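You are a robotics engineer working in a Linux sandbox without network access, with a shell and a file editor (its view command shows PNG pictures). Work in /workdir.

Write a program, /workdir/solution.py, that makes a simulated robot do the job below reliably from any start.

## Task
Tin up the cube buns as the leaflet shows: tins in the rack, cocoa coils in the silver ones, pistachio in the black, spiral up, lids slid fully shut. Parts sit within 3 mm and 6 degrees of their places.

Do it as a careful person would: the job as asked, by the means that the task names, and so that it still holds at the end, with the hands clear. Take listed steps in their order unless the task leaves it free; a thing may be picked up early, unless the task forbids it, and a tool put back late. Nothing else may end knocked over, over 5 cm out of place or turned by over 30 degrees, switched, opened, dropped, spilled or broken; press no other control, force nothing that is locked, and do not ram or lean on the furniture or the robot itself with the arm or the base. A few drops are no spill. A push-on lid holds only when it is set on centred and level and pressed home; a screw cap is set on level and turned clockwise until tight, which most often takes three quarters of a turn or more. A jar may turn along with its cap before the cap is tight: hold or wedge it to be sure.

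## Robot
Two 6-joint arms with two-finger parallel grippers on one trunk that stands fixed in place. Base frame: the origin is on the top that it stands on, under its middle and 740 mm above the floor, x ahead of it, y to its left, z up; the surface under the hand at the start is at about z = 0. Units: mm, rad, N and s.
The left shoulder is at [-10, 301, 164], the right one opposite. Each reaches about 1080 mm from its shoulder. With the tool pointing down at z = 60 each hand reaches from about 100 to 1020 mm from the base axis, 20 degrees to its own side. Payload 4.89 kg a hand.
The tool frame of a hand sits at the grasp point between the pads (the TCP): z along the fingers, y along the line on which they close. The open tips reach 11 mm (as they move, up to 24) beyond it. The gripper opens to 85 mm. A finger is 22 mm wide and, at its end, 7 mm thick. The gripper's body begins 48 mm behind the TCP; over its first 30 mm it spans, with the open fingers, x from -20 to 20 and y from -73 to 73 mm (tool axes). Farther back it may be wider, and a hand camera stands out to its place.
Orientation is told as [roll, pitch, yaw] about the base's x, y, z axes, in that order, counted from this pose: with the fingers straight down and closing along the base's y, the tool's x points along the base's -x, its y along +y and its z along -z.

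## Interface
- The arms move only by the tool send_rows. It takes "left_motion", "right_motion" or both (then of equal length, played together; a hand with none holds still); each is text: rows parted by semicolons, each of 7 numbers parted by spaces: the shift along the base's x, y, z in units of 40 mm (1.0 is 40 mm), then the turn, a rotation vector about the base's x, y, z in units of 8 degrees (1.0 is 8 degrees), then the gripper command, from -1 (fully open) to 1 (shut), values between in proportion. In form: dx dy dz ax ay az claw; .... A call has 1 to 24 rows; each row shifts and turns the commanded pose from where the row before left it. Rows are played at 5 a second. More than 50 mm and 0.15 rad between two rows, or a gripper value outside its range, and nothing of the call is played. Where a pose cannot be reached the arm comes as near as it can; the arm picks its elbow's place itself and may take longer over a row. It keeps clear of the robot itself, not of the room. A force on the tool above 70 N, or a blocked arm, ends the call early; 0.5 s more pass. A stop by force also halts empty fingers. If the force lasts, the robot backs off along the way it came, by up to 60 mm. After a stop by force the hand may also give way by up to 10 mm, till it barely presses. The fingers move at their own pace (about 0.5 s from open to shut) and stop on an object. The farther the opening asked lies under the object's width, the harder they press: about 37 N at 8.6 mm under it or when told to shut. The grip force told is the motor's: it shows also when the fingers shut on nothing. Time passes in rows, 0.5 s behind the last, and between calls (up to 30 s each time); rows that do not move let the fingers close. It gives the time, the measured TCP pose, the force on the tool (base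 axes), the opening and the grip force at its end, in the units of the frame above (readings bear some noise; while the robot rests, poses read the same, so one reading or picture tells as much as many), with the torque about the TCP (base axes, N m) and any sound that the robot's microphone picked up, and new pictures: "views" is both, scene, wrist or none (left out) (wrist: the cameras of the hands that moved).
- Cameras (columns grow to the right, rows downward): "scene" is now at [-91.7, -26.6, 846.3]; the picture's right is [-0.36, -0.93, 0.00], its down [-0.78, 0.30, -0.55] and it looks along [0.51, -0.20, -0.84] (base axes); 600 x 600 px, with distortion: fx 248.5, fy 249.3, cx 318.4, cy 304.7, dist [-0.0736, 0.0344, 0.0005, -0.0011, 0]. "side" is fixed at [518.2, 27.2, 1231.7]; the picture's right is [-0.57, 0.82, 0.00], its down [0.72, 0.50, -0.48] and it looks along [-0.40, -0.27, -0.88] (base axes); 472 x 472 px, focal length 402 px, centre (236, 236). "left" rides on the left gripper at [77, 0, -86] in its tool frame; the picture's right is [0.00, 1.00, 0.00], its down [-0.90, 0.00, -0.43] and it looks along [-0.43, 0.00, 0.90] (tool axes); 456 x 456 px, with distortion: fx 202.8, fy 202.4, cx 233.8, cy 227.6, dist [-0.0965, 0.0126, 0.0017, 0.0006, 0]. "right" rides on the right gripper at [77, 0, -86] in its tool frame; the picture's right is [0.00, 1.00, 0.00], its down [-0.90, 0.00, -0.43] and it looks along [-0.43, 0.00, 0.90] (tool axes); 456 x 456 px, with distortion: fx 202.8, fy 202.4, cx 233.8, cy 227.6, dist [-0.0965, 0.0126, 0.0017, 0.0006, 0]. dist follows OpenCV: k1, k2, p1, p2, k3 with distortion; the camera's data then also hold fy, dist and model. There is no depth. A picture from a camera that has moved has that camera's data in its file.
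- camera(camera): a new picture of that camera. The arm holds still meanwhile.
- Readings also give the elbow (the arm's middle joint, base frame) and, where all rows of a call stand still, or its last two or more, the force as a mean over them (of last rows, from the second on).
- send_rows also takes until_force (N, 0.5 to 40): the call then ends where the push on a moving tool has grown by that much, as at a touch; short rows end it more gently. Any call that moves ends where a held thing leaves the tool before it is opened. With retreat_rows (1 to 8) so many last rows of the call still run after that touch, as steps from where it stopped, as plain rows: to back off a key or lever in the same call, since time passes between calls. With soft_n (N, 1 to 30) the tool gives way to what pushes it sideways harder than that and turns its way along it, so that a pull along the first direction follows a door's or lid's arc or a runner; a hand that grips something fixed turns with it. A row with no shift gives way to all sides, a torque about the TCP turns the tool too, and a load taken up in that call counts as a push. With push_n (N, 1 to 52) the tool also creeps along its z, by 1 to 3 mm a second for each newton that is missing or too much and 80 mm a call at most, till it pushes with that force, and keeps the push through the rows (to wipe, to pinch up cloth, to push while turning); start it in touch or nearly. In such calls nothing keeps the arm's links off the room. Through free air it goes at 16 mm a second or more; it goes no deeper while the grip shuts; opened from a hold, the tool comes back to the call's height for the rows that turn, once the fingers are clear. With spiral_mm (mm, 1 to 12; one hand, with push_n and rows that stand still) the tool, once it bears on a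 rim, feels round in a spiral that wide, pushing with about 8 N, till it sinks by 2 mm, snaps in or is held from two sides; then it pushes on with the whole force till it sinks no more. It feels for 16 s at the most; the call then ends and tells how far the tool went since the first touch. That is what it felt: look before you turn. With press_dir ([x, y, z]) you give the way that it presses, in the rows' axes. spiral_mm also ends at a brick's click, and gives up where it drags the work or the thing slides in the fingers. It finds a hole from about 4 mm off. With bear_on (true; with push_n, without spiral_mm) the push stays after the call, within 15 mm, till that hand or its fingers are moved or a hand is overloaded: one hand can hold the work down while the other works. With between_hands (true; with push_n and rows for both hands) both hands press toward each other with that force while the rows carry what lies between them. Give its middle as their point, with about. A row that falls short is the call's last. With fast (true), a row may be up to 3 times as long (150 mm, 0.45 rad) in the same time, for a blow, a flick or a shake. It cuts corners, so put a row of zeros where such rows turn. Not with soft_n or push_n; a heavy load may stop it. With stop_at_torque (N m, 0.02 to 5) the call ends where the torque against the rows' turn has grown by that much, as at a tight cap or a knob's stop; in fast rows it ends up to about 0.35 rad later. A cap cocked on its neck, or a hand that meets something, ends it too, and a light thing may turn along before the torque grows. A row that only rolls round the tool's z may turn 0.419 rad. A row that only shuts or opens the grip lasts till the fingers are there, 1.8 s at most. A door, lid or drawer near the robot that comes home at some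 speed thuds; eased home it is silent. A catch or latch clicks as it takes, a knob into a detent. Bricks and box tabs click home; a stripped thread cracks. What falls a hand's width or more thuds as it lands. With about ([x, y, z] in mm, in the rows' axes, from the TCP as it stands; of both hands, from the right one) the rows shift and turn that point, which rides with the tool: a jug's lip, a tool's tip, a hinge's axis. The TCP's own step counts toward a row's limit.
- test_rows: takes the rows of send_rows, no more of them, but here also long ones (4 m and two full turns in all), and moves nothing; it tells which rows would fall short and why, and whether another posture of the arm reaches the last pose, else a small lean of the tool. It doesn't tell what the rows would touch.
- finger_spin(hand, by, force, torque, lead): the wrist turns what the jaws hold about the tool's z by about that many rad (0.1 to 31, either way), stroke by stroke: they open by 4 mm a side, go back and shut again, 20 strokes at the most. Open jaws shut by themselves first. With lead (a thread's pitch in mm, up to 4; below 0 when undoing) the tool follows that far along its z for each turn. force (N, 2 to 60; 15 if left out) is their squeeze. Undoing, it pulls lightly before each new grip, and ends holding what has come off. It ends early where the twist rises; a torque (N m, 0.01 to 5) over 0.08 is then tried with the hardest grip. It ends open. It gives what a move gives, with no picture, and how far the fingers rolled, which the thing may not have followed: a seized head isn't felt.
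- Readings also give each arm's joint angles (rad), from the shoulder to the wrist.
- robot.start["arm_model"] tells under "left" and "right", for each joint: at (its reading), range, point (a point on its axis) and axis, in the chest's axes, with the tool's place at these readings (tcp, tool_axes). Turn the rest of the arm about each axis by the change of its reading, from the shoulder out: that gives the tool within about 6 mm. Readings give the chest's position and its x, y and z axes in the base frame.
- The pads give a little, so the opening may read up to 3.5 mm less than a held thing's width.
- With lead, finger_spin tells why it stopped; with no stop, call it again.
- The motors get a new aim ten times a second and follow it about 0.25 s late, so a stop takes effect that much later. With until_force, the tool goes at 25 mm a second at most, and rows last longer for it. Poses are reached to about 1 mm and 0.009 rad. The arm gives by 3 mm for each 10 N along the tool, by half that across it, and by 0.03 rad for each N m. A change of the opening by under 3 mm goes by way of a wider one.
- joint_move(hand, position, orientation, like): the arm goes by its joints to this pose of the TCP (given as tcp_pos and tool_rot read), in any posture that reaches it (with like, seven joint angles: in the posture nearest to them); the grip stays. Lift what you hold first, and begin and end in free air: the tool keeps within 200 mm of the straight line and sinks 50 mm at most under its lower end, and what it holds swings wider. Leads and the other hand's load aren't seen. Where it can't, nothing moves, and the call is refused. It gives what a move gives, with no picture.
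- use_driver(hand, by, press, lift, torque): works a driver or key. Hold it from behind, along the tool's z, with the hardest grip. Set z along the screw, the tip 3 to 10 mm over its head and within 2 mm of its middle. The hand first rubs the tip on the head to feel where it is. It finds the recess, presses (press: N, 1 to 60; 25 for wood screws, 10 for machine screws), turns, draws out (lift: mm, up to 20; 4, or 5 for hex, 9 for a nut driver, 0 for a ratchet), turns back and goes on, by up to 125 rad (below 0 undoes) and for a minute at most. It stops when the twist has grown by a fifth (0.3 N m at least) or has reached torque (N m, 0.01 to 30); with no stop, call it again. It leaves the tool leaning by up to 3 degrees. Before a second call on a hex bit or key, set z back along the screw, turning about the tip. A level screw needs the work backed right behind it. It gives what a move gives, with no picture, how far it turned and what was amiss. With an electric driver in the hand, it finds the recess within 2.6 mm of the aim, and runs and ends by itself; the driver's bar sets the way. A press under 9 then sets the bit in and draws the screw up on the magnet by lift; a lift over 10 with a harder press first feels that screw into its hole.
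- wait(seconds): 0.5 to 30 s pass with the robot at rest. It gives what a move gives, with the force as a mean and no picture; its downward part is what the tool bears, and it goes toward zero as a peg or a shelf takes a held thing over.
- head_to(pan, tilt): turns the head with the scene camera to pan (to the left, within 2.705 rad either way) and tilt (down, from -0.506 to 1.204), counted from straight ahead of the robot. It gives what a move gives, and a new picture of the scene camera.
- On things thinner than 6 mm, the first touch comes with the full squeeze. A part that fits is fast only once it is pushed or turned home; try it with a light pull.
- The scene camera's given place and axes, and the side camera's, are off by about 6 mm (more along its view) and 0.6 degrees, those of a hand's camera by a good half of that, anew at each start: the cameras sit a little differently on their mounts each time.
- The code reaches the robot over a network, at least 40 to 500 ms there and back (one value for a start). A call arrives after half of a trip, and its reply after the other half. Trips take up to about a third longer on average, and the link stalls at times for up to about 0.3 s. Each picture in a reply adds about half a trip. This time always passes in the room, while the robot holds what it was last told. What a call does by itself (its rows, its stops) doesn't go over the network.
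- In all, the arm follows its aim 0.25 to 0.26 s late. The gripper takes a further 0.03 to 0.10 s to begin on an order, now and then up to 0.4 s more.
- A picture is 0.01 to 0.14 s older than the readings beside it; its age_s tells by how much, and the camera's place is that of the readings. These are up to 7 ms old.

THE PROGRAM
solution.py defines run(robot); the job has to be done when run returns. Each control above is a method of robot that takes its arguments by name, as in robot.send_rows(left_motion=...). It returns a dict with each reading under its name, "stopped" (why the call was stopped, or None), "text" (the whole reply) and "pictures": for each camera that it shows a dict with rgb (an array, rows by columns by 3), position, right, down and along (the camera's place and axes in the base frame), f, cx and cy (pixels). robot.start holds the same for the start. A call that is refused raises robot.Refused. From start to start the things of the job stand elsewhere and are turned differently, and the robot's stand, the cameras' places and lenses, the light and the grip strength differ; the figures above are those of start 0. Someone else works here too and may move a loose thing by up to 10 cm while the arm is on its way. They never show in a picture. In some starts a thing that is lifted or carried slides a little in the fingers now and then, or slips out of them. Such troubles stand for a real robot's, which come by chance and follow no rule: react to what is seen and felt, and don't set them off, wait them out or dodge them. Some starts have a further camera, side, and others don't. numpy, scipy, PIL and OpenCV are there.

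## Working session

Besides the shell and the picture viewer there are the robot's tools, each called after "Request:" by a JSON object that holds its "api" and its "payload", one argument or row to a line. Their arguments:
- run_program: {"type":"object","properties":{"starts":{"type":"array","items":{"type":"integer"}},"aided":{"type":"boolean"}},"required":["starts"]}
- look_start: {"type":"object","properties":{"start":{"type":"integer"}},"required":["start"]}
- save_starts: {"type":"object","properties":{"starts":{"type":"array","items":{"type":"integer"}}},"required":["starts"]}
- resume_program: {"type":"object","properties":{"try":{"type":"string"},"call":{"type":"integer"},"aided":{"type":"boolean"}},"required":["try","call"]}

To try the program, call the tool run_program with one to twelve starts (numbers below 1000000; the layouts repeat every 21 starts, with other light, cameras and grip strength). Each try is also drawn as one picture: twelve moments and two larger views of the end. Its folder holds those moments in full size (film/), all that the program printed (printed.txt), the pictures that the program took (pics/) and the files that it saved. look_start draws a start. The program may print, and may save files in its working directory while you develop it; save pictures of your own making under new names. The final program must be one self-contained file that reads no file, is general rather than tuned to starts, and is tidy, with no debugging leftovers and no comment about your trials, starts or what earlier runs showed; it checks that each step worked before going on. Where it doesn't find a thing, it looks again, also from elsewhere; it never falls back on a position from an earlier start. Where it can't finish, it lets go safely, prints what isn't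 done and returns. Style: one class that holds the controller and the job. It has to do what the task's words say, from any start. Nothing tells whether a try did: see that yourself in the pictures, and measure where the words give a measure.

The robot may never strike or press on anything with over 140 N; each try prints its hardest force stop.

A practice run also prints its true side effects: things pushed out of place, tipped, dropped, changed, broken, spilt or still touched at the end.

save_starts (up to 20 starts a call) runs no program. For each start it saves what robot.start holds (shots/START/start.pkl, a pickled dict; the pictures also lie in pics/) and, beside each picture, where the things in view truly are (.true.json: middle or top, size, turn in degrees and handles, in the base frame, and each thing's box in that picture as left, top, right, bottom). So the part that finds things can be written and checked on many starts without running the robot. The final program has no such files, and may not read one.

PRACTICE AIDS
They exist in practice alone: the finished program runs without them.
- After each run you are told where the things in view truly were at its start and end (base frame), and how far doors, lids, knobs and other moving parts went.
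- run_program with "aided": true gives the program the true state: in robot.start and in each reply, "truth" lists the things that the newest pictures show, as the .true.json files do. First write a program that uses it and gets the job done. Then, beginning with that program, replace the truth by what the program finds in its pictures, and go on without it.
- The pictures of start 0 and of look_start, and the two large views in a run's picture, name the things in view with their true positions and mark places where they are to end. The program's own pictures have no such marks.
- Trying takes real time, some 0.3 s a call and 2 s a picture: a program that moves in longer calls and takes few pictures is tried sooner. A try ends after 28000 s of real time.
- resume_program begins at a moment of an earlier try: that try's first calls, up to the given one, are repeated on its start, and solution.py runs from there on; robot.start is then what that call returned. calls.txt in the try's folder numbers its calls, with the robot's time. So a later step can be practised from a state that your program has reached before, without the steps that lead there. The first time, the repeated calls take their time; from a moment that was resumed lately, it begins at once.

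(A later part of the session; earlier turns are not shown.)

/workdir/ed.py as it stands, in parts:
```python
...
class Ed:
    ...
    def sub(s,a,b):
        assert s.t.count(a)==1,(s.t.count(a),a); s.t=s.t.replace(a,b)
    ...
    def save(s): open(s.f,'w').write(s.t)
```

```bash
cd /workdir; sed -n 860,1296p buns.py
```

```text
        return self.filling("tin", slot).pose @ (at(z=RIM - 15) if kind == "coil" else at(0, LID_START, LID_FOOT))

    def plans(self, part, grips, goals, known):
        """Ways for either hand to carry a part to one of the goals: (pose, slot, turn in the slot, cost)."""
        plans = []
        for hand, grip in product(HANDS, grips):
            pick = part.pose @ grip.pose
            cost = grip.cost + self.strain(hand, pick, grip.wide, [part]) + 25 * (hand != self.hand)
            for goal, slot, spin, extra in goals if np.isfinite(cost) else ():
                place = goal @ at(yaw=spin) @ grip.pose
                key = hand, (place.round(1) + 0.0).tobytes()
                if key not in known:
                    skip = [part] + [thing for thing in self.things if slot is not None and thing.slot == slot]
                    known[key] = self.strain(hand, place, grip.width + 8, skip)
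                if np.isfinite(known[key]):
                    plans.append(Record(part=part, hand=hand, grip=grip, pick=pick, place=place, goal=goal, slot=slot, spin=spin,
                                        cost=cost + known[key] + extra, held=inverse(grip.pose)))
        return plans

    def direct_plans(self, part, known):
        spins = {"tin": (0, 180), "coil": range(0, 360, 30), "lid": (0,)}[part.kind]
        return self.plans(part, self.grips(part), [(self.seat(part.kind, slot), slot, spin, 0) for slot in self.open_slots(part.kind)
                                                   if part.sort in (None, slot % 2) for spin in spins], known)

    def table_goals(self, part, pose, count):
        """A part tilted as in the pose, set down with any turn on the free spots nearest to the rack or the part."""
        spots = [spot for spot in self.spots if self.room([(*spot, 20)], [part])[0] > 55]
        spots.sort(key=lambda spot: size(spot - centre(part)[:2]) + size(spot - centre(self.rack)[:2]))
        pose = grounded(part.kind, at(*-apply(pose, MIDDLE[part.kind])) @ pose)
        return [at(*spot, yaw=yaw) @ pose for spot in spots[:count] for yaw in range(0, 360, 30)]

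    def relay_plans(self, part, known):
        """Ways to put a part down where it is easier to take to a slot."""
        goals, before = [], part.pose
        for part.pose in self.table_goals(part, at(), 8):
            goals.append((part.pose, None, 0, 100 + min([plan.cost for plan in self.direct_plans(part, known)], default=np.inf)))
        part.pose = before
        return self.plans(part, self.grips(part), [goal for goal in goals if np.isfinite(goal[3])], known)

    def righting_plans(self, part):
        """Ways to turn a tumbled part towards upright, about the level line on which the fingers close."""
        if part.kind == "coil":
            first = np.degrees(np.arctan2(*part.pose[1::-1, 2])) + 90
            pinches = [(at(yaw=first + yaw)[:3, 0], 42, 0) for yaw in range(0, 180, 30 if tilt(part.pose) > 150 else 180)]
        else:
            pinches = zip(part.pose[:3, :2].T, *(((60, 56), (30, 0)) if part.kind == "tin" else ((70, 63), (0, 120))))
        angle = tilt(part.pose) - 15 if tilt(part.pose) < 120 else 105 if part.kind == "lid" else 90
        plans = []
        for (line, width, cost), sign in product(pinches, (1, -1)):
            after = turned(*sign * angle * line) @ part.pose
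            if abs(line[2]) < 0.35 and tilt(after) < tilt(part.pose) - 0.6 * angle:
                grips = []
                for share, side in product((0.3, 0.4, 0.5, 0.6, 0.7), (1, -1)):
                    pose = at(*centre(part)) @ turned(*-sign * share * angle * line)
                    ahead = np.cross(side * line, -UP) / size(line[:2])
                    pose[:3, :3] = pose[:3, :3] @ np.transpose([ahead, side * line, np.cross(ahead, side * line)])
                    grips.append(Record(pose=inverse(part.pose) @ pose @ at(z=7 - tip_reach(width)), wide=min(OPEN, width + 18), width=width,
                                        play=6, cost=cost + abs(share - 0.5) * angle + tilt(after)))
                plans += self.plans(part, grips, [(goal, None, 0, 0) for goal in self.table_goals(part, after, 6)], {})
        return plans

    def pouring_plans(self, slot):
        """Ways to take a tin from its pocket and tip it out low over a bare spot."""
        tin = self.filling("tin", slot)
        grips = [grip for grip in self.grips(tin) if grip.width == 56]
        goals = [(at(z=z) @ goal, None, 0, z) for sign, z in product((1, -1), (20, 40))
                 for goal in self.table_goals(tin, turned(y=sign * POURING), 12)]
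        plans = self.plans(tin, grips, goals, {})
        for plan in plans:
            plan.slot = slot
        return plans

    def high(self, plan):
        """Height of the tool at which the part in it clears the rack and all in it."""
        lift = 92 if plan.part.kind == "lid" else 72
        return lift + max(plan.grip.pose[2, 3], size(plan.grip.pose[:3, 3] - MIDDLE[plan.part.kind]) + 35 * (tilt(plan.part.pose) > 30))

    def first_reachable(self, plans):
        """The cheapest plan that the robot says it can reach; plans of like cost are tried hand by hand."""
        known, hand = {}, self.hand
        for plan in sorted(plans, key=lambda plan: (plan.cost // 60, plan.hand != hand, plan.cost)):
            keys = [(plan.hand, (pose.round(1) + 0.0).tobytes()) for pose in (plan.pick, plan.place)]
            if len(known) < 150 and all(known.get(key, True) for key in keys):
                self.use(plan.hand)
                for key, pose in zip(keys, (plan.pick, plan.place)):
                    if key not in known:
                        known[key] = self.reachable(pose, self.high(plan))
                    if not known[key]:
                        self.spoiled.append((plan.hand, pose))
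                        break
                else:
                    return plan
        return None

    def open_slots(self, kind):
        """Slots that wait for a part of this kind."""
        earlier = KINDS[:KINDS.index(kind)]
        return [slot for slot in range(4) if not self.filling(kind, slot) and all(self.filling(other, slot) for other in earlier)
                and slot not in self.askew]

    def choose(self, kind):
        """The easiest next step with a part of this kind; one that lies on the rack comes first."""
        loose = [part for part in self.parts(kind) if part.slot is None
                 and any(part.sort in (None, slot % 2) for slot in self.open_slots(kind))]
        for parts in ([part for part in loose if centre(part)[2] > 45], loose):
            upright, known = [part for part in parts if tilt(part.pose) < 30], {}
            direct = [plan for part in upright for plan in self.direct_plans(part, known)]
            plan = (self.first_reachable([plan for plan in direct if plan.cost < 130])
                    or self.first_reachable([plan for plan in direct if plan.cost >= 130]
                                            + [plan for part in upright for plan in self.relay_plans(part, known)])
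                    or self.first_reachable([plan for part in parts if tilt(part.pose) >= 30 for plan in self.righting_plans(part)]))
            if plan:
                return plan
        return None

    # ---------------------------------------------------------------- Handling

    def inspect(self, plan):
        """Look at the part closely from two places and end over it; returns whether it is where it was thought to be."""
        part, high = plan.part, max(self.high(plan), plan.pick[2, 3] + 60)
        hover = self.ascent(plan.pick, high)[-1]
        ahead = at(yaw=split(hover @ DOWN)[1])
        shifts = [apply(ahead, shift) for shift in ((80, 0, 10), (30, 70, 10), (30, -70, 10), (-50, 0, 20), (0, 45, 20), (0, -45, 20))]
        views = self.look_from([at(*shift) @ hover for shift in shifts], high, 1)
        self.travel(hover, high, gap=OPEN)
        views.append(self.look())
        least = self.believable(part)
        return self.locate(part, views) > least and self.fit([part], views[-1:], FIXED, 1) > 0.8 * least

    def runner(self, lid):
        """The tin on whose flanges a lid lies, if there is one."""
        for tin in self.parts("tin"):
            local = inverse(tin.pose) @ lid.pose
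            if tin.slot is not None and (abs(local[:3, 3] - (0, -20, LID_FOOT)) < (8, 38, 9)).all() and size(change(at(), local)[1]) < 15:
                return tin
        return None

    def holding(self, plan):
        return self.gap[self.hand] < plan.grip.width and abs(self.width() - plan.grip.width) < plan.grip.play + 1 and self.width() > 0.8

    def grasp(self, plan):
        """Take hold of a part from above and lift it."""
        part, grip = plan.part, plan.grip
        plan.pick = part.pose @ grip.pose
        *between, top = self.ascent(plan.pick, max(plan.pick[2, 3] + 30, self.aim[self.hand][2, 3] - 25))
        self.go(top, gap=grip.wide, rest=1)
        why = self.settle(*between, plan.pick, within=1.5)
        if why and size(change(self.tool(self.hand), plan.pick)[0]) > 4:
            raise RuntimeError(why)
        self.go(gap=grip.width - 6 if part.kind == "coil" else 0, rest=1)
        if not self.holding(plan):
            self.go(gap=grip.wide, rest=1)
            raise RuntimeError("the fingers did not close on the part")
        tin = part.kind == "lid" and self.runner(part)
        if tin:
            back = LID_START - 12 - (inverse(tin.pose) @ part.pose)[1, 3]
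            self.go(at(*back * tin.pose[:3, 1]) @ self.aim[self.hand], step=4, until_force=12)
        self.go(*self.ascent(self.aim[self.hand], max(self.high(plan), plan.pick[2, 3] + 30)), step=25)

    def check_hold(self, plan):
        """See how the part sits in the fingers by now, and that the rack is still in its place."""
        part, view = plan.part, self.look()
        gripped = view.tool @ inverse(plan.grip.pose)

        def slide(pose):
            return (pose @ plan.grip.pose - view.tool)[:3, 3]

        def doubt(pose):
            x, y, z = slide(pose)
            return 0.02 * np.hypot(np.hypot(x, y), max(0, z - 2))

        swings, play = ((0,), SLIPPING) if part.kind == "coil" else ((0, 7, -7), SWINGING)
        guesses = [at(z=-z) @ view.tool @ turned(y=swing) @ inverse(plan.grip.pose) for z, swing in product((0, 4, 8, 12), swings)]
        self.fit_best(part, guesses, [view], play, doubt, axes=view.tool)
        if part.kind == "coil":
            self.orient(part, [view])
        turn = change(part.pose, gripped)[1]
        if size(turn) < {"tin": 0, "coil": 6, "lid": 3}[part.kind]:
            part.pose = about(centre(part), turned(*turn)) @ part.pose
        score = self.fit([part], [view], SLIPPING, 2, axes=view.tool)
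        if not self.holding(plan) or score < 0.75 * GOOD or size(turn) > 18 or part.kind == "lid" and slide(part.pose)[2] < -8:
            raise RuntimeError("the part has slipped")
        plan.held = inverse(view.tool) @ part.pose
        if not self.follow_rack([view], 1.5):
            raise RuntimeError("the rack has moved")

    def aim_at(self, plan, y=0.0, z=0.0):
        """Tool pose that brings the held part to its seat, or this far from it."""
        return self.seat(plan.part.kind, plan.slot) @ at(0, y, z, plan.spin) @ inverse(plan.held)

    def release(self, plan, rise=50):
        self.go(gap=plan.grip.width + 10, rest=1)
        self.go(*self.ascent(self.aim[self.hand], self.aim[self.hand][2, 3] + rise))

    def put_down(self, plan, place):
        """Lower the held part onto the table with the tool in this pose, and let go."""
        self.travel(at(z=25) @ place, self.high(plan))
        self.follow(at(z=8) @ place, until_force=4)
        self.follow(at(z=-8) @ place, step=2, until_force=3)
        self.release(plan)

    def insert_tin(self, plan):
        self.travel(at_height(self.aim_at(plan), self.high(plan)), self.high(plan))
        for _ in range(3):
            self.check_hold(plan)
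            self.go(self.aim_at(plan, z=58))
            self.settle(self.aim_at(plan, z=33))
            self.follow(self.aim_at(plan, z=-4), until_force=6)
            if self.tool(self.hand)[2, 3] < self.aim_at(plan, z=8)[2, 3]:
                return self.release(plan, 70)
            self.go(at_height(self.aim[self.hand], self.high(plan)))
        raise RuntimeError("the tin does not go into its pocket")

    def insert_coil(self, plan):
        """The fingers don't fit in beside the coil: they stop over the rim and ease open till it slides down."""
        self.travel(at_height(self.aim_at(plan), self.high(plan)), self.high(plan))
        for _ in range(3):
            self.check_hold(plan)
            low = self.aim_at(plan)
            low = at(z=self.filling("tin", plan.slot).pose[2, 3] + RIM + 2 - apply(low, hand_points(plan.grip.width))[:, 2].min()) @ low
            self.settle(at(z=20) @ low)
            self.settle(low)
            if self.tool(self.hand)[2, 3] < low[2, 3] + 4:
                for slack in (-1.2, -0.5, 1):
                    self.follow(gap=plan.grip.width + slack, rest=3)
                    if self.read[self.hand + "_grip_force"] < 0.6:
                        break
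                    self.follow(gap=plan.grip.width - 6, rest=1)
                return self.release(plan)
            self.go(at_height(self.aim[self.hand], self.high(plan)))
        raise RuntimeError("the coil does not go into its tin")

    def insert_lid(self, plan):
        """Lay the lid's lip on the near ends of the flanges and slide it along them to its stop."""
        self.travel(at_height(self.aim_at(plan, y=20), self.high(plan)), self.high(plan))
        self.follow(self.aim_at(plan, 20, 20), self.aim_at(plan, z=16), until_force=6)
        for _ in range(3):
            self.check_hold(plan)
            self.settle(self.aim_at(plan, z=4), within=0.6)
            touched = self.shift(z=-9, step=1, until_force=2.5)
            z = self.tool(self.hand)[2, 3] - self.aim_at(plan)[2, 3] + 0.3
            if touched and abs(z) < 4:
                jammed = any(self.follow(self.aim_at(plan, y, z), step=4, until_force=6) for y in (20, 44))
                if not jammed:
                    self.follow(self.aim_at(plan, 52.5, z), step=1.5, until_force=9)
                    return self.release(plan)
            if not self.holding(plan):
                break
            self.follow(self.aim_at(plan, -8, z), step=4, until_force=12)
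            self.go(self.aim_at(plan, -8, 16), self.aim_at(plan, z=16), until_force=8)
        raise RuntimeError("the lid does not slide on")

    def verify(self, part, slot):
        """Look at a tin or a lid that was put into a slot and note whether it sits there; returns whether it was seen."""
        is_lid, pocket = part.kind == "lid", self.rack.pose @ SLOTS[slot]
        self.forget(part)
        views = self.look_round(pocket[:3, 3], 140, ((10, 0), (100, 0), (50, 60), (50, -60)), 2)
        self.things.append(part)
        part.slot, part.pose = slot, self.filling("tin", slot).pose @ at(z=LID_FOOT) if is_lid else pocket
        self.follow_rack(views)
        part.slot, seat = None, part.pose
        guesses = [seat] + [seat @ at(0, y, z) for y, z in product((-5, 0, 5), (0, 4.5)) if is_lid and (y or z)]
        score = self.fit_best(part, guesses, views, (4, 4, 3, 3, 3, 3), lambda pose: 0.006 * size(change(seat, pose)[0]))
        (x, y, z), turn = change(at(), inverse(seat) @ part.pose)
        if score > GOOD and abs(z) < 2.2 and size(turn) < 4.5 and abs(x) < 2.5 and (-1.2 < y < 3.5 if is_lid else abs(y) < 2.5):
            part.pose, part.slot = seat @ at(x, y, 0, turn[2]), slot
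            if not is_lid and self.content(part, views):
                self.bed(slot)
        return score > GOOD

    def content(self, tin, views):
        """The coil that the views show in a tin, if any; it has the tin's slot if it lies flat with its spiral up."""
        coil = Record(kind="coil", pose=tin.pose @ at(z=FLOOR), slot=None)
        red, green, blue = self.tint(coil, views)
        if blue - red > 0.2:
            return None
        coil.sort = int(green > red)
        offsets = [offset for clear, offset in self.spirals(coil, coil.pose, views) if clear > 0.65]
        if offsets and np.ptp(offsets, axis=0).max() < 3:
            top = coil.pose = coil.pose @ at(*np.mean(offsets, 0))
            if self.fit([coil], views, (1, 1, 0, 0, 0, 0), 1.5) > 0.5:
                coil.slot = tin.slot
            coil.pose = (coil.pose + top) / 2
        return coil

    def bed(self, slot):
        """Press flat and centre what lies in a tin, or note that it has to come out; returns whether anything lies there."""
        tin, presses = self.filling("tin", slot), 0
        for attempt in range(8):
            views = self.look_round(tin.pose[:3, 3], 140, ((77, 0), (25, 0), (60, 35), (60, -35)), 2)
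            if not views:
                raise RuntimeError("the tin can't be looked into")
            self.forget(self.filling("coil", slot))
            self.follow_rack(views)
            self.fit([tin], views, (2, 2, 0, 0, 0, 1), 2)
            coil = self.content(tin, views)
            if not coil:
                return False
            off = (coil.pose - tin.pose)[:2, 3]
            presses += coil.slot is None
            if coil.sort != slot % 2 or presses > 2:
                break
            if coil.slot is not None and size(off) < max(1.7, 1 + 0.2 * attempt):
                self.things.append(coil)
                return True
            self.nudge(coil, tin, off)
        self.askew.add(slot)
        return True

    def nudge(self, coil, tin, off):
        """Press a coil flat and drag it to the middle of its tin with the shut fingertips on its top."""
        top = at(*off / 2) @ tin.pose @ at(z=FLOOR + COIL_HEIGHT)
        grips = [Record(pose=at(0, 0, COIL_HEIGHT + 2 * abs(lean) / 15, yaw) @ DOWN @ turned(y=lean) @ at(z=-tip_reach(0)), cost=3 * abs(lean))
                 for yaw, lean in product(range(0, 360, 90), (0, -15, 15))]
        poses = [top @ at(z=-COIL_HEIGHT) @ grip.pose for grip in grips]
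        plans = [Record(part=coil, hand=hand, grip=grip, pick=pose, place=pose,
                        cost=grip.cost + self.strain(hand, pose, 0, [tin]) + 40 * (hand != self.hand)
                        + size(change(self.aim[hand], pose)[1]) / 20) for hand, (grip, pose) in product(HANDS, zip(grips, poses))]
        plan = self.first_reachable([plan for plan in plans if np.isfinite(plan.cost)])
        if not plan:
            raise RuntimeError("the coil can't be reached in its tin")
        self.travel(at(z=45) @ plan.pick, 110, gap=0, rest=2)
        self.settle(at(z=6) @ plan.pick, within=1.5)
        self.shift(z=-11, step=10, until_force=3)
        self.follow(push_n=4, rest=3)
        self.shift(*-off, step=0.7, push_n=4, rest=1)
        self.go(at(z=70) @ self.aim[self.hand])

    def pour(self, plan):
        """Tip the held tin out over the table, draw it back from what comes out, and right it."""
        pivot, axis = apply(plan.goal, MIDDLE["tin"]), split(plan.goal)[0] / POURING
        arc = [at(z=back / 2) @ about(pivot, turned(*-back * axis)) @ plan.place for back in np.linspace(70, 0, 15)]
        away = at(*-30 * plan.goal[:3, 2]) @ plan.place
        self.travel(arc[0], self.high(plan))
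        self.go(*arc, rest=4)
        self.go(away, plan.place, away, at(z=40) @ away, rest=2)
        self.go(at(z=60) @ arc[0])

    def carry_out(self, plan):
        """Do one step; returns whether the part's place is known afterwards."""
        part, before = plan.part, plan.part.pose
        pouring = part.slot is not None
        if not self.inspect(plan):
            return False
        shift, turn = change(before, part.pose)
        if size(shift) > 8 or size(turn) > 15:
            return True
        self.askew.discard(part.slot)
        part.slot = None
        self.grasp(plan)
        if plan.slot is None:
            self.put_down(plan, plan.place)
            part.pose = plan.goal
            return False
        if pouring:
            self.pour(plan)
        getattr(self, "insert_" + part.kind)(plan)
        if part.kind != "coil":
            return self.verify(part, plan.slot)
        self.forget(part)
        return self.bed(plan.slot)

    def back_out(self, plan):
        """After a failed step: put back what is still in the hand, and rise. Returns where the part may be."""
        where = self.tool(self.hand)[:3, 3]
        if self.holding(plan):
            try:
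                self.put_down(plan, plan.pick)
            except RuntimeError:
                if self.holding(plan):
                    self.shift(z=-self.aim[self.hand][2, 3], until_force=4)
            where = self.tool(self.hand)[:3, 3]
        if self.gap[self.hand] < plan.grip.width and self.width() > 1:
            self.follow(gap=plan.grip.width + 10, rest=1)
        self.rise(140)
        return where

    def attempt(self, plan):
        """Carry out a plan; after trouble, back out and look for the part again."""
        try:
            if self.carry_out(plan):
                return
            where = centre(plan.part)
        except RuntimeError as trouble:
            print(f"Trouble with a {plan.part.kind}: {trouble}")
            if "left the tool" not in str(trouble):
                self.spoiled += [(plan.hand, plan.pick), (plan.hand, plan.place)]
            where = self.back_out(plan)
        self.askew.discard(plan.part.slot)
        self.forget(plan.part)
        if self.rack_lost:
            self.regain_rack()
        self.seek(plan.part.kind, where)

    def step(self):
        """Do the next thing that is due; returns whether there was any."""
        for slot in self.askew:
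            plan = self.first_reachable(self.pouring_plans(slot))
            if plan:
                self.attempt(plan)
                self.seek("coil", apply(plan.goal, (0, 0, RIM)))
                return True
        for kind in KINDS:
            if self.open_slots(kind) and self.searches[kind] < 3:
                plan = self.choose(kind)
                if plan:
                    self.attempt(plan)
                else:
                    self.searches[kind] += 1
                    self.things = [thing for thing in self.things if thing.kind != kind or thing.slot is not None]
                    self.seek(kind, centre(self.rack))
                return True
        return False

    def work(self):
        for self.hand in HANDS:
            self.rise(ABOVE_ALL + 40)
        explored = False
        for _ in range(60):
            try:
                if not explored:
                    self.explore()
                    explored = True
                if not self.step():
                    break
            except (RuntimeError, self.robot.Refused) as trouble:
                print(f"Trouble: {trouble}")
                self.rise(180)
                if not explored:
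                    break
        self.rise(180)
        undone = [f"{kind} {slot + 1}" for kind in KINDS for slot in range(4) if not self.filling(kind, slot)]
        print("Not in place: " + ", ".join(undone) if undone else "All four buns are tinned up.")


def run(robot):
    Baker(robot).work()
```

```bash
cd /workdir; cat dev.py chaos.py ed.py lg.sh res.py; cat off.py; cat t31.py; nproc; ls runs
```

```text
"""Logging wrapper for development runs."""
import sys; sys.path.insert(0,'/workdir')
import importlib.util, pickle, time, traceback, shutil, os
from buns import *
import buns
cv2.setNumThreads(1)
np.set_printoptions(suppress=True,precision=1,linewidth=200)
NAME={'tin':'cube tin','coil':'dough coil','lid':'sliding lid','rack':'tin rack','leaflet':'leaflet'}
def P(p): return f"({p[0,3]:.1f},{p[1,3]:.1f},{p[2,3]:.1f} y{split(p)[1]:.0f} t{tilt(p):.0f})"
class Proxy:
    def __init__(s,robot,dev): s.r=robot; s.d=dev; s.start=robot.start; s.Refused=robot.Refused
    def __getattr__(s,k): return getattr(s.r,k)
    def camera(s,camera):
        r=s.r.camera(camera=camera); p=dict(r['pictures'][camera]); p['png']=cv2.imencode('.png',p.pop('rgb'))[1]
        s.d.truth=r.get('truth',[])
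        st=[f.name for f in traceback.extract_stack() if f.filename.endswith('buns.py')]
        tag=next((n for n in st[::-1] if n not in('look','look_from','look_round')),'')
        pickle.dump(dict(tag=tag,hand=camera,pic=p,truth=s.d.truth,read={k:v for k,v in s.d.read.items() if k not in('pictures','text','truth')},
            things=[dict(vars(t)) for t in s.d.things],mount=dict(s.d.mount),sharp=dict(s.d.sharpness),rig=s.d.rig),s.d.sf); s.d.sf.flush()
        s.d.n+=1
        return r
class Dev(Baker):
    n=0; truth=[]; depth=0; lastfit=0
    def __init__(s,robot):
        s.f=open('log.txt','w'); s.sf=open('shots.pkl','wb'); super().__init__(Proxy(robot,s))
    def log(s,*a): print(f"{s.read.get('time',0):.0f} #{s.n}",*a,file=s.f,flush=True)
    def err(s,part):
        c=[t for t in s.truth if NAME[part.kind] in t['name']]
        if not c: return ''
        m=apply(part.pose,(0,0,{'tin':28,'coil':13.7,'lid':12.7,'rack':15}[part.kind]))
        t=min(c,key=lambda t:size(m-t['centre'])); return f"ERR{m-t['centre']} tilt{t['tilt']}"
    def fit(s,*a,**k):
        s.lastfit=super().fit(*a,**k); return s.lastfit
    def fit_best(s,*a,**k):
        s.lastfit=super().fit_best(*a,**k); return s.lastfit
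    def follow(s,*a,**k):
        why=super().follow(*a,**k)
        if why:
            st=[f.name for f in traceback.extract_stack() if f.filename.endswith('buns.py')]
            s.log('    stop',st[-2:],why[:60],s.tool(s.hand)[:3,3],'F',np.array(s.read[s.hand+'_contact_force']),'w',s.width(),[v for k,v in s.read.items() if 'out of reach' in k])
        return why
    def explore(s):
        super().explore()
        s.log('EXPLORED sharp',s.sharpness,'mount',[np.r_[change(at(),m)] for m in s.mount.values()],'safe_x',round(s.safe_x),'spots',len(s.spots),'leaflets',[P(t.pose) for t in s.parts('leaflet')],'rack',P(s.rack.pose),'cpu',round(time.process_time()))
    def discover(s,kind,*a,**k):
        old=s.parts(kind); t0=time.process_time(); super().discover(kind,*a,**k)
        s.log('  discover',kind,[f"{P(p.pose)} s{p.sort} q{p.score:.2f} l{p.light:.1f} {s.err(p) if len(old)>2 else ''}" for p in s.parts(kind) if not any(p is o for o in old)],'cpu',round(time.process_time()-t0,1))
    def choose(s,kind):
        t0=time.process_time(); p=super().choose(kind)
        if p: s.log('PLAN',kind,P(p.part.pose),'->',p.slot if p.slot is not None else P(p.goal),p.hand,'lean %.0f/%.0f'%(tilt(p.pick@DOWN),tilt(p.place@DOWN)),'w',p.grip.width,'cost',round(p.cost),'cpu',round(time.process_time()-t0,1))
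        else: s.log('NO PLAN',kind)
        return p
    def locate(s,*a,**k):
        s.lastloc=super().locate(*a,**k); return s.lastloc
    def inspect(s,plan):
        b=plan.part.pose; r=super().inspect(plan); s.log('  inspect' if r else '  INSPECT FAILED',f'{s.lastloc:.2f} {s.lastfit:.2f}',P(plan.part.pose),change(b,plan.part.pose)[0],s.err(plan.part)); return r
    def follow_rack(s,views,within=0.0):
        s.pre=s.lastfit; b=s.rack.pose; s.lastfit=-1; r=super().follow_rack(views,within); s.rk=f"rack q{s.lastfit:.2f} {change(b,s.rack.pose)[0][:2]}"; return r
    def check_hold(s,plan):
        s.rk=''; s.pre=None
        try: super().check_hold(plan)
        finally:
            d=change(inverse(plan.grip.pose),inverse(s.tool(s.hand))@plan.part.pose)
            s.log('  hold q%.2f'%(s.pre or s.lastfit),*d,'w',s.width(),s.rk,s.err(plan.part),'tin '+s.err(s.filling('tin',plan.slot)) if plan.part.kind=='lid' else '')
    def verify(s,part,slot):
        r=super().verify(part,slot); ref=s.rack.pose@SLOTS[slot] if part.kind=='tin' else s.filling('tin',slot).pose
        s.log('  verify' if r and part.slot is not None else '  VERIFY FAILED',part.kind,r,'q%.2f'%s.lastfit,*change(at(),inverse(ref)@part.pose),s.rk,s.err(part)); return r
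    def nudge(s,*a): s.log('  nudge'); return super().nudge(*a)
    def content(s,tin,views):
        s.lastfit=-1; c=super().content(tin,views)
        if c: s.log('  content' if c.slot is not None else '  CONTENT ASKEW',c.sort,'q%.2f'%s.lastfit,(inverse(tin.pose)@c.pose)[:2,3],s.err(c),'tin',s.err(tin))
        return c
    def bed(s,slot):
        r=super().bed(slot)
        if not s.filling('coil',slot): s.log('  BED',slot,r,s.askew)
        return r
    def pour(s,plan): s.log('POUR',P(plan.goal),plan.hand,'lean %.0f/%.0f'%(tilt(plan.pick@DOWN),tilt(plan.place@DOWN)),'cost',round(plan.cost)); return super().pour(plan)
    def regain_rack(s): s.log('REGAIN RACK'); super().regain_rack(); s.log('  rack',P(s.rack.pose),s.rack_score,s.err(s.rack))
    def step(s):
        try: return super().step()
        except Exception as e: s.log('STEP ERROR',repr(e)); raise
    def seek(s,kind,point):
        s.log('SEEK',kind,point); super().seek(kind,point)
        s.log('  truth',[(t['centre'],t['tilt']) for t in s.truth if NAME[kind] in t['name'] and size(np.subtract(t['centre'],point)[:2])<200])
    def back_out(s,plan): s.log('BACK OUT holding',s.holding(plan),sys.exc_info()[1]); return super().back_out(plan)
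    def work(s):
        try: super().work()
        except Exception: s.log(traceback.format_exc()); raise
        finally: s.log('END cpu',round(time.process_time()))
def run(robot): Dev(robot).work()
"""Practice only: drops parts on purpose to exercise the recovery steps."""
from dev import *
class Chaos(Dev):
    MODE='tumble'; PROB=0.5; PER=2
    def __init__(s,robot):
        super().__init__(robot)
        s.rng=np.random.default_rng(int(abs(robot.start['left_tcp_pos'][0]*10+robot.start['right_tcp_pos'][1]*1000)+1e4*abs(robot.start['pictures']['left']['cx'])))
        s.left=dict.fromkeys(KINDS,s.PER)
    def grasp(s,plan):
        super().grasp(plan)
        k=plan.part.kind
        if plan.slot is None or not s.left[k] or s.rng.random()>s.PROB or getattr(s,'pouring',0): return
        s.left[k]-=1; mode=s.MODE if isinstance(s.MODE,str) else s.rng.choice(s.MODE)
        if mode=='tumble':
            here=s.aim[s.hand]; up=at(z=25)@here; s.follow(up)
            for _ in range(10):
                a=s.rng.uniform(45,110)*s.rng.choice([-1,1]); ax=np.array([[0,1,0],[0,1,0],[1,0,0]][s.rng.integers(3)])
                g=up@turned(*a*ax)
                if np.isfinite(s.strain(s.hand,g,OPEN,[plan.part],10)) and 'fall short' not in s.robot.test_rows(**{s.hand+'_motion':';'.join(s.rows([g],4000,180))})['text']: break
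            else: return
            s.follow(g); s.follow(gap=OPEN,rest=2); s.follow(up); s.log('CHAOS tumble',k,round(a),ax)
        else:
            goal=at_height(s.aim_at(plan,y=20*(k=='lid')),s.high(plan))
            if mode=='near': goal=at(*s.rng.normal(0,14,2))@goal
            path=s.route(goal,s.high(plan)); n=len(path) if mode=='near' else int(s.rng.integers(max(1,len(path)-5),len(path)+1))
            s.follow(*path[:n]); s.follow(*path[n:n+1],gap=OPEN); s.log('CHAOS drop',k,mode,s.tool(s.hand)[:3,3])
        raise RuntimeError('the held thing left the tool (practice drop)')
    def pouring_plans(s,slot): s.pouring=1; return super().pouring_plans(slot)
    def choose(s,kind): s.pouring=0; return super().choose(kind)
import re
class Ed:
    def __init__(s,f='/workdir/buns.py'): s.f=f; s.t=open(f).read()
    def sub(s,a,b):
        assert s.t.count(a)==1,(s.t.count(a),a); s.t=s.t.replace(a,b)
    def meth(s,name,new):
        m=re.search(r'^    def '+name+r'\(.*?(?=^    def |^    # ---|^\ndef )',s.t,re.S|re.M); assert m,name
        s.t=s.t[:m.start()]+(new.strip('\n')+'\n'+('\n' if not s.t[m.end():].startswith('\ndef') else '\n') if new.strip() else '')+s.t[m.end():]
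    def save(s): open(s.f,'w').write(s.t)
#!/bin/bash
# condensed log
grep -v "insert_tin'\] stopped in row 1\|\['nudge', 'shift'\]\|\['insert_lid', 'shift'\]" runs/$1/log.txt | sed -e 's/stopped in row [0-9]* ([a-z]* hand): //; s/the force on the tool changed/force/; s/np.float64//g; s/  */ /g; s/cpu [0-9.]*//; s/the commanded pose is now the measured one//' | cut -c1-${2:-200}
"""Judge runs from the last truth recorded in the log shots (aided runs)."""
import sys,glob,re,collections
for run in sorted(glob.glob(f'/workdir/runs/{sys.argv[1]}_*')):
    L=open(run+'/log.txt').read(); c=lambda k:len(re.findall(k,L))
    print(run.split('/')[-1],L.strip().split('\n')[-1],'| picks',c('PLAN'),'slip',c('BACK OUT.*left the tool'),'backout',c('BACK OUT'),'inspfail',c('INSPECT FAILED'),'verfail',c('VERIFY FAILED'),'nudge',c(r'\d  +nudge'),'askew',c('ASKEW'),'jam',c('genexpr'),'pour',c('POUR'),'noplan',c('NO PLAN'),'err',c('STEP ERROR|Traceback'),'|',open(run+'/printed.txt').read().strip().split('\n')[-1][:60])
import sys,pickle,json,time,glob
from buns import *
import buns
from mont import tile
from dev import P,NAME
np.set_printoptions(suppress=True,precision=2,linewidth=190)
CAM=at(77,0,-86); CAM[:3,:3]=np.array([[0,1,0],[-0.9023,0,-0.4311],[-0.4311,0,0.9023]]).T
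def load(run):
    S=[]; f=open(f'/workdir/runs/{run}/shots.pkl','rb')
    try:
        while 1: S.append(pickle.load(f))
    except EOFError: pass
    return S[0] if isinstance(S[0],list) else S
class Fake:
    Refused=ValueError
    def __init__(s,n=0): s.start=pickle.load(open(f'/workdir/shots/{n}/start.pkl','rb'))
    def camera(s,camera): return dict(pictures={camera:s.pic})
    def test_rows(s,**k): return dict(text='')
def baker(shot=None,n=0):
    e=Baker(Fake(n)); e.rig={h:inverse(CAM) for h in HANDS}
    if shot and 'mount' in shot:
        e.mount=dict(shot['mount']); e.sharpness=dict(shot['sharp']); e.rig=shot['rig']; e.things=[Record(**t) for t in shot['things']]
        e.rack=(e.parts('rack')+[None])[0]
    return e
def mkview(e,s):
    p=dict(s['pic']); p['rgb']=cv2.imdecode(p['png'],1); e.robot.pic=p; e.hand=s['hand']
    e.read=dict(e.read); e.read[e.hand+'_joint angles']=s['read'].get(e.hand+'_joint angles',[0]); e.read[e.hand+'_gripper_width']=s['read'].get(e.hand+'_gripper_width',85)
    v=e.look(); v.tag=s['tag']; v.truth=s.get('truth') or s['read'].get('truth'); v.rgb=p['rgb']; return v
def draw(e,v,things,sc=2,crop=None,gamma=1,text=''):
    im=v.rgb[:,:,::-1].copy()
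    if gamma!=1: im=(255*(im/255.)**gamma).astype(np.uint8)
    o=np.zeros(2)
    if crop:
        c=e.pixels(v,centre(things[0])); o=np.clip(c-crop,0,456-2*crop).astype(int); im=im[o[1]:o[1]+2*crop,o[0]:o[0]+2*crop]
    else: im=im[:370]
    im=cv2.resize(im,None,fx=sc,fy=sc,interpolation=cv2.INTER_CUBIC)
    for t in things:
        if t.kind not in MIDDLE: continue
        m,h=e.visible(t,v)
        for a,b in zip(m-h*.5,m+h*.5):
            q=(e.pixels(v,np.array([a,b]))-o+.5)*sc-.5
            cv2.line(im,tuple((q[0]*16).astype(int)),tuple((q[1]*16).astype(int)),(255,80,0),1,cv2.LINE_AA,4)
    cv2.putText(im,text,(3,14),0,.5,(255,0,255))
    return im
if __name__=='__main__':
    S=load(sys.argv[1]); sc=float(sys.argv[2]); cols=int(sys.argv[3]); idx=[]; ims=[]
    for a in sys.argv[4:]:
        if ':' in a: i,j=a.split(':'); idx+=range(int(i),min(int(j),len(S)))
        elif a.isdigit(): idx.append(int(a))
        else: idx+=[i for i,s in enumerate(S) if a in s['tag']]
    for i in idx:
        e=baker(S[min(i+1,len(S)-1)]); ims.append(draw(e,mkview(e,S[i]),[] if 'plain' in sys.argv else e.things,sc,text=f"{i} {S[i]['hand'][0]} {S[i]['tag']}"))
    tile(ims,cols)
from off import *
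D=pickle.load(open('lidholds.pkl','rb')); OFF={'tin':28,'coil':13.7,'lid':12.7}; E={k:[] for k in KINDS}
for run,n,k,s,line in D:
    if k[0] not in sys.argv[1] or (run=='021_start9' and n>170): continue
    e=baker(s); v=mkview(e,s); e.rack=e.parts('rack')[0]; e.holding=lambda p:True; e.follow_rack=lambda *a:True
    p=min([p for p in e.parts(k[0]) if p.slot is None],key=lambda t:min(size(centre(t)[:2]-(float(k[1]),float(k[2]))),size(t.pose[:2,3]-v.tool[:2,3])))
    seat=e.seat(k[0],int(k[3])); spins={'tin':(0,180),'coil':(0,),'lid':(0,)}[k[0]]
    G=[(g,sp) for g in e.grips(p) for sp in spins if g.width==int(k[6]) and abs(tilt(g.pose@DOWN)-int(k[5]))<1]
    g,sp=min(G,key=lambda a:size(change(seat@at(yaw=a[1])@a[0].pose,v.tool)[1])+(k[0]=='tin')*size(change(seat@at(yaw=a[1])@a[0].pose,v.tool)[0][:2]))
    plan=Record(part=p,grip=g,held=inverse(g.pose)); q=[0]; f=e.fit
    def fit(*a,**kw): q[0]=f(*a,**kw); return q[0]
    e.fit=fit
    try: e.check_hold(plan); ok=''
    except RuntimeError as x: ok=x
    t=min([t for t in s['truth'] if NAME[k[0]] in t['name']],key=lambda t:size(t['centre']-centre(p)))
    err=apply(p.pose,(0,0,OFF[k[0]]))-t['centre']; E[k[0]].append([*abs(err[:2]),err[2],q[0],abs(tilt(p.pose)-t['tilt'])])
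    if ok or size(err[:2])>2.2 or abs(err[2])>3: print(run,n,k[0],k[4:],err,'q%.2f'%q[0],ok,'tilt %.0f'%tilt(p.pose),t['tilt'])
for k in KINDS:
    if E[k]: print(k,len(E[k]),'mean',np.mean(E[k],0),'5%',np.percentile(E[k],5,axis=0),'95%',np.percentile(E[k],95,axis=0),'minq %.2f'%np.min(E[k],0)[3])
2
002_start1
004_start0
005_start0
006_start0
007_start0
008_start0
009_start0
010_start0
010_start8
011_start0
011_start1
011_start11
011_start8
012_start16
012_start21
012_start3
013_start2
014_start23
014_start24
014_start25
014_start26
014_start28
014_start30
014_start31
014_start33
014_start35
014_start36
014_start38
014_start39
015_start30
016_start0
016_start12
017_start0
017_start12
018_start22
018_start23
018_start25
018_start26
018_start27
018_start28
018_start30
018_start31
018_start35
018_start36
018_start38
018_start39
019_start23
020_start11
020_start13
020_start16
020_start19
020_start20
020_start23
020_start3
020_start8
021_start1
021_start6
021_start9
```

```bash
cd /workdir; cp buns.py old/buns_v3.py; cat > p1.py <<'EOF'
from ed import Ed
e=Ed()
e.sub('''            return 0.02 * np.hypot(np.hypot(x, y), max(0, z - 2))
''','''            return 0.02 * np.hypot(np.hypot(x, y), max(0, z - 2)) + 0.012 * max(0, -z)
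''')
e.sub("product((0, 4, 8, 12), swings)","product((-4, 0, 4, 8, 12), swings)")
e.save()
EOF
python p1.py; time python t31.py tin,coil,lid
```

```text
020_start19 50 coil ('12', '0', '42') [-0.99 -0.03  3.06] q0.73  tilt 0 4
020_start8 63 tin ('15', '15', '2') [-0.58  2.3   1.89] q0.81  tilt 1 0
021_start6 132 coil ('30', '30', '42') [ 2.08 -2.2  -3.39] q0.44 the part has slipped tilt 0 9
021_start6 169 lid ('0', '0', '3') [ 0.7  -4.08 13.58] q0.69  tilt 0 0
tin 103 mean [0.42 0.42 0.92 0.77 0.34] 5% [0.04 0.06 0.32 0.65 0.06] 95% [0.94 1.05 1.64 0.91 0.79] minq 0.59
coil 96 mean [0.42 0.7  0.37 0.82 0.69] 5% [ 0.06  0.03 -0.98  0.73  0.07] 95% [1.   1.43 1.9  0.94 2.87] minq 0.44
lid 125 mean [0.42 0.51 1.05 0.78 0.46] 5% [ 0.02  0.06 -0.44  0.67  0.07] 95% [0.98 1.21 2.12 0.95 1.89] minq 0.64
real	2m41.396s
user	2m23.959s
sys	0m0.724s
```

```bash
cd /workdir; cat t32.py; sed -n 1,5p t25.py
```

```text
from off import *
D=pickle.load(open('lidholds.pkl','rb')); OFF={'tin':28,'coil':13.7,'lid':12.7}; ims=[]
for run,n,k,s,line in D:
    if (run,n) not in [('018_start35',47),('020_start11',55),('021_start6',132)]: continue
    e=baker(s); v=mkview(e,s); e.rack=e.parts('rack')[0]
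    p=min([p for p in e.parts(k[0]) if p.slot is None],key=lambda t:min(size(centre(t)[:2]-(float(k[1]),float(k[2]))),size(t.pose[:2,3]-v.tool[:2,3])))
    seat=e.seat(k[0],int(k[3])); spins={'tin':(0,180),'coil':(0,),'lid':(0,)}[k[0]]
    G=[(g,sp) for g in e.grips(p) for sp in spins if g.width==int(k[6]) and abs(tilt(g.pose@DOWN)-int(k[5]))<1]
    g,sp=min(G,key=lambda a:size(change(seat@at(yaw=a[1])@a[0].pose,v.tool)[1])+(k[0]=='tin')*size(change(seat@at(yaw=a[1])@a[0].pose,v.tool)[0][:2]))
    t=min([t for t in s['truth'] if NAME[k[0]] in t['name']],key=lambda t:size(t['centre']-v.tool[:3,3])); nom=v.tool@inverse(g.pose)
    print(run,n,'true slide',t['centre']-apply(nom,(0,0,OFF[k[0]])),t['tilt'])
    for z in (-4,0,4,8,12):
        p.pose=at(z=-z)@nom; q=e.fit([p],[v],SLIPPING if k[0]=='coil' else SWINGING,axes=v.tool); print('  ',z,'%.2f'%q,*change(nom,p.pose))
    p.pose=at(*t['centre']-apply(nom,(0,0,OFF[k[0]])))@nom; ims.append(draw(e,v,[p],3,crop=70))
tile(ims,3)
from off import *
import os,re
if not os.path.exists('lidholds.pkl') or len(sys.argv)>1:
    D=[]
    for run in sorted(glob.glob('runs/01[78]_*')+glob.glob('runs/02[01]_*')):
```

```bash
cd /workdir; sed -i "s/\[('018_start35',47),('020_start11',55),('021_start6',132)\]/[('021_start6',169),('018_start35',47)]/" t32.py; python t32.py
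```

```text
018_start35 47 true slide [ 0.19 -2.06 -0.62] 0
   -4 0.73 [-0.25 -2.17  0.66] [-1.2  -0.06 -0.11]
   0 0.73 [-0.26 -2.18  0.64] [-1.22 -0.06 -0.12]
   4 0.73 [-0.19  0.05 -0.09] [ 1.2  -0.07 -0.1 ]
   8 0.76 [ 0.46 -0.53 -4.8 ] [-3.33  0.12  0.17]
   12 0.79 [ 0.38 -0.39 -5.86] [1.44 0.1  0.2 ]
021_start6 169 true slide [ -0.86   0.54 -10.69] 0
   -4 0.72 [-0.14 -3.4   2.82] [0.37 0.01 0.  ]
   0 0.72 [-0.12 -3.39  2.73] [ 0.3   0.01 -0.  ]
   4 0.73 [-0.37  0.67 -9.89] [-0.34 -0.01 -0.04]
   8 0.73 [ -0.36   0.82 -10.02] [-0.02 -0.   -0.04]
   12 0.74 [ -0.35   0.89 -10.21] [ 0.03  0.   -0.06]
```

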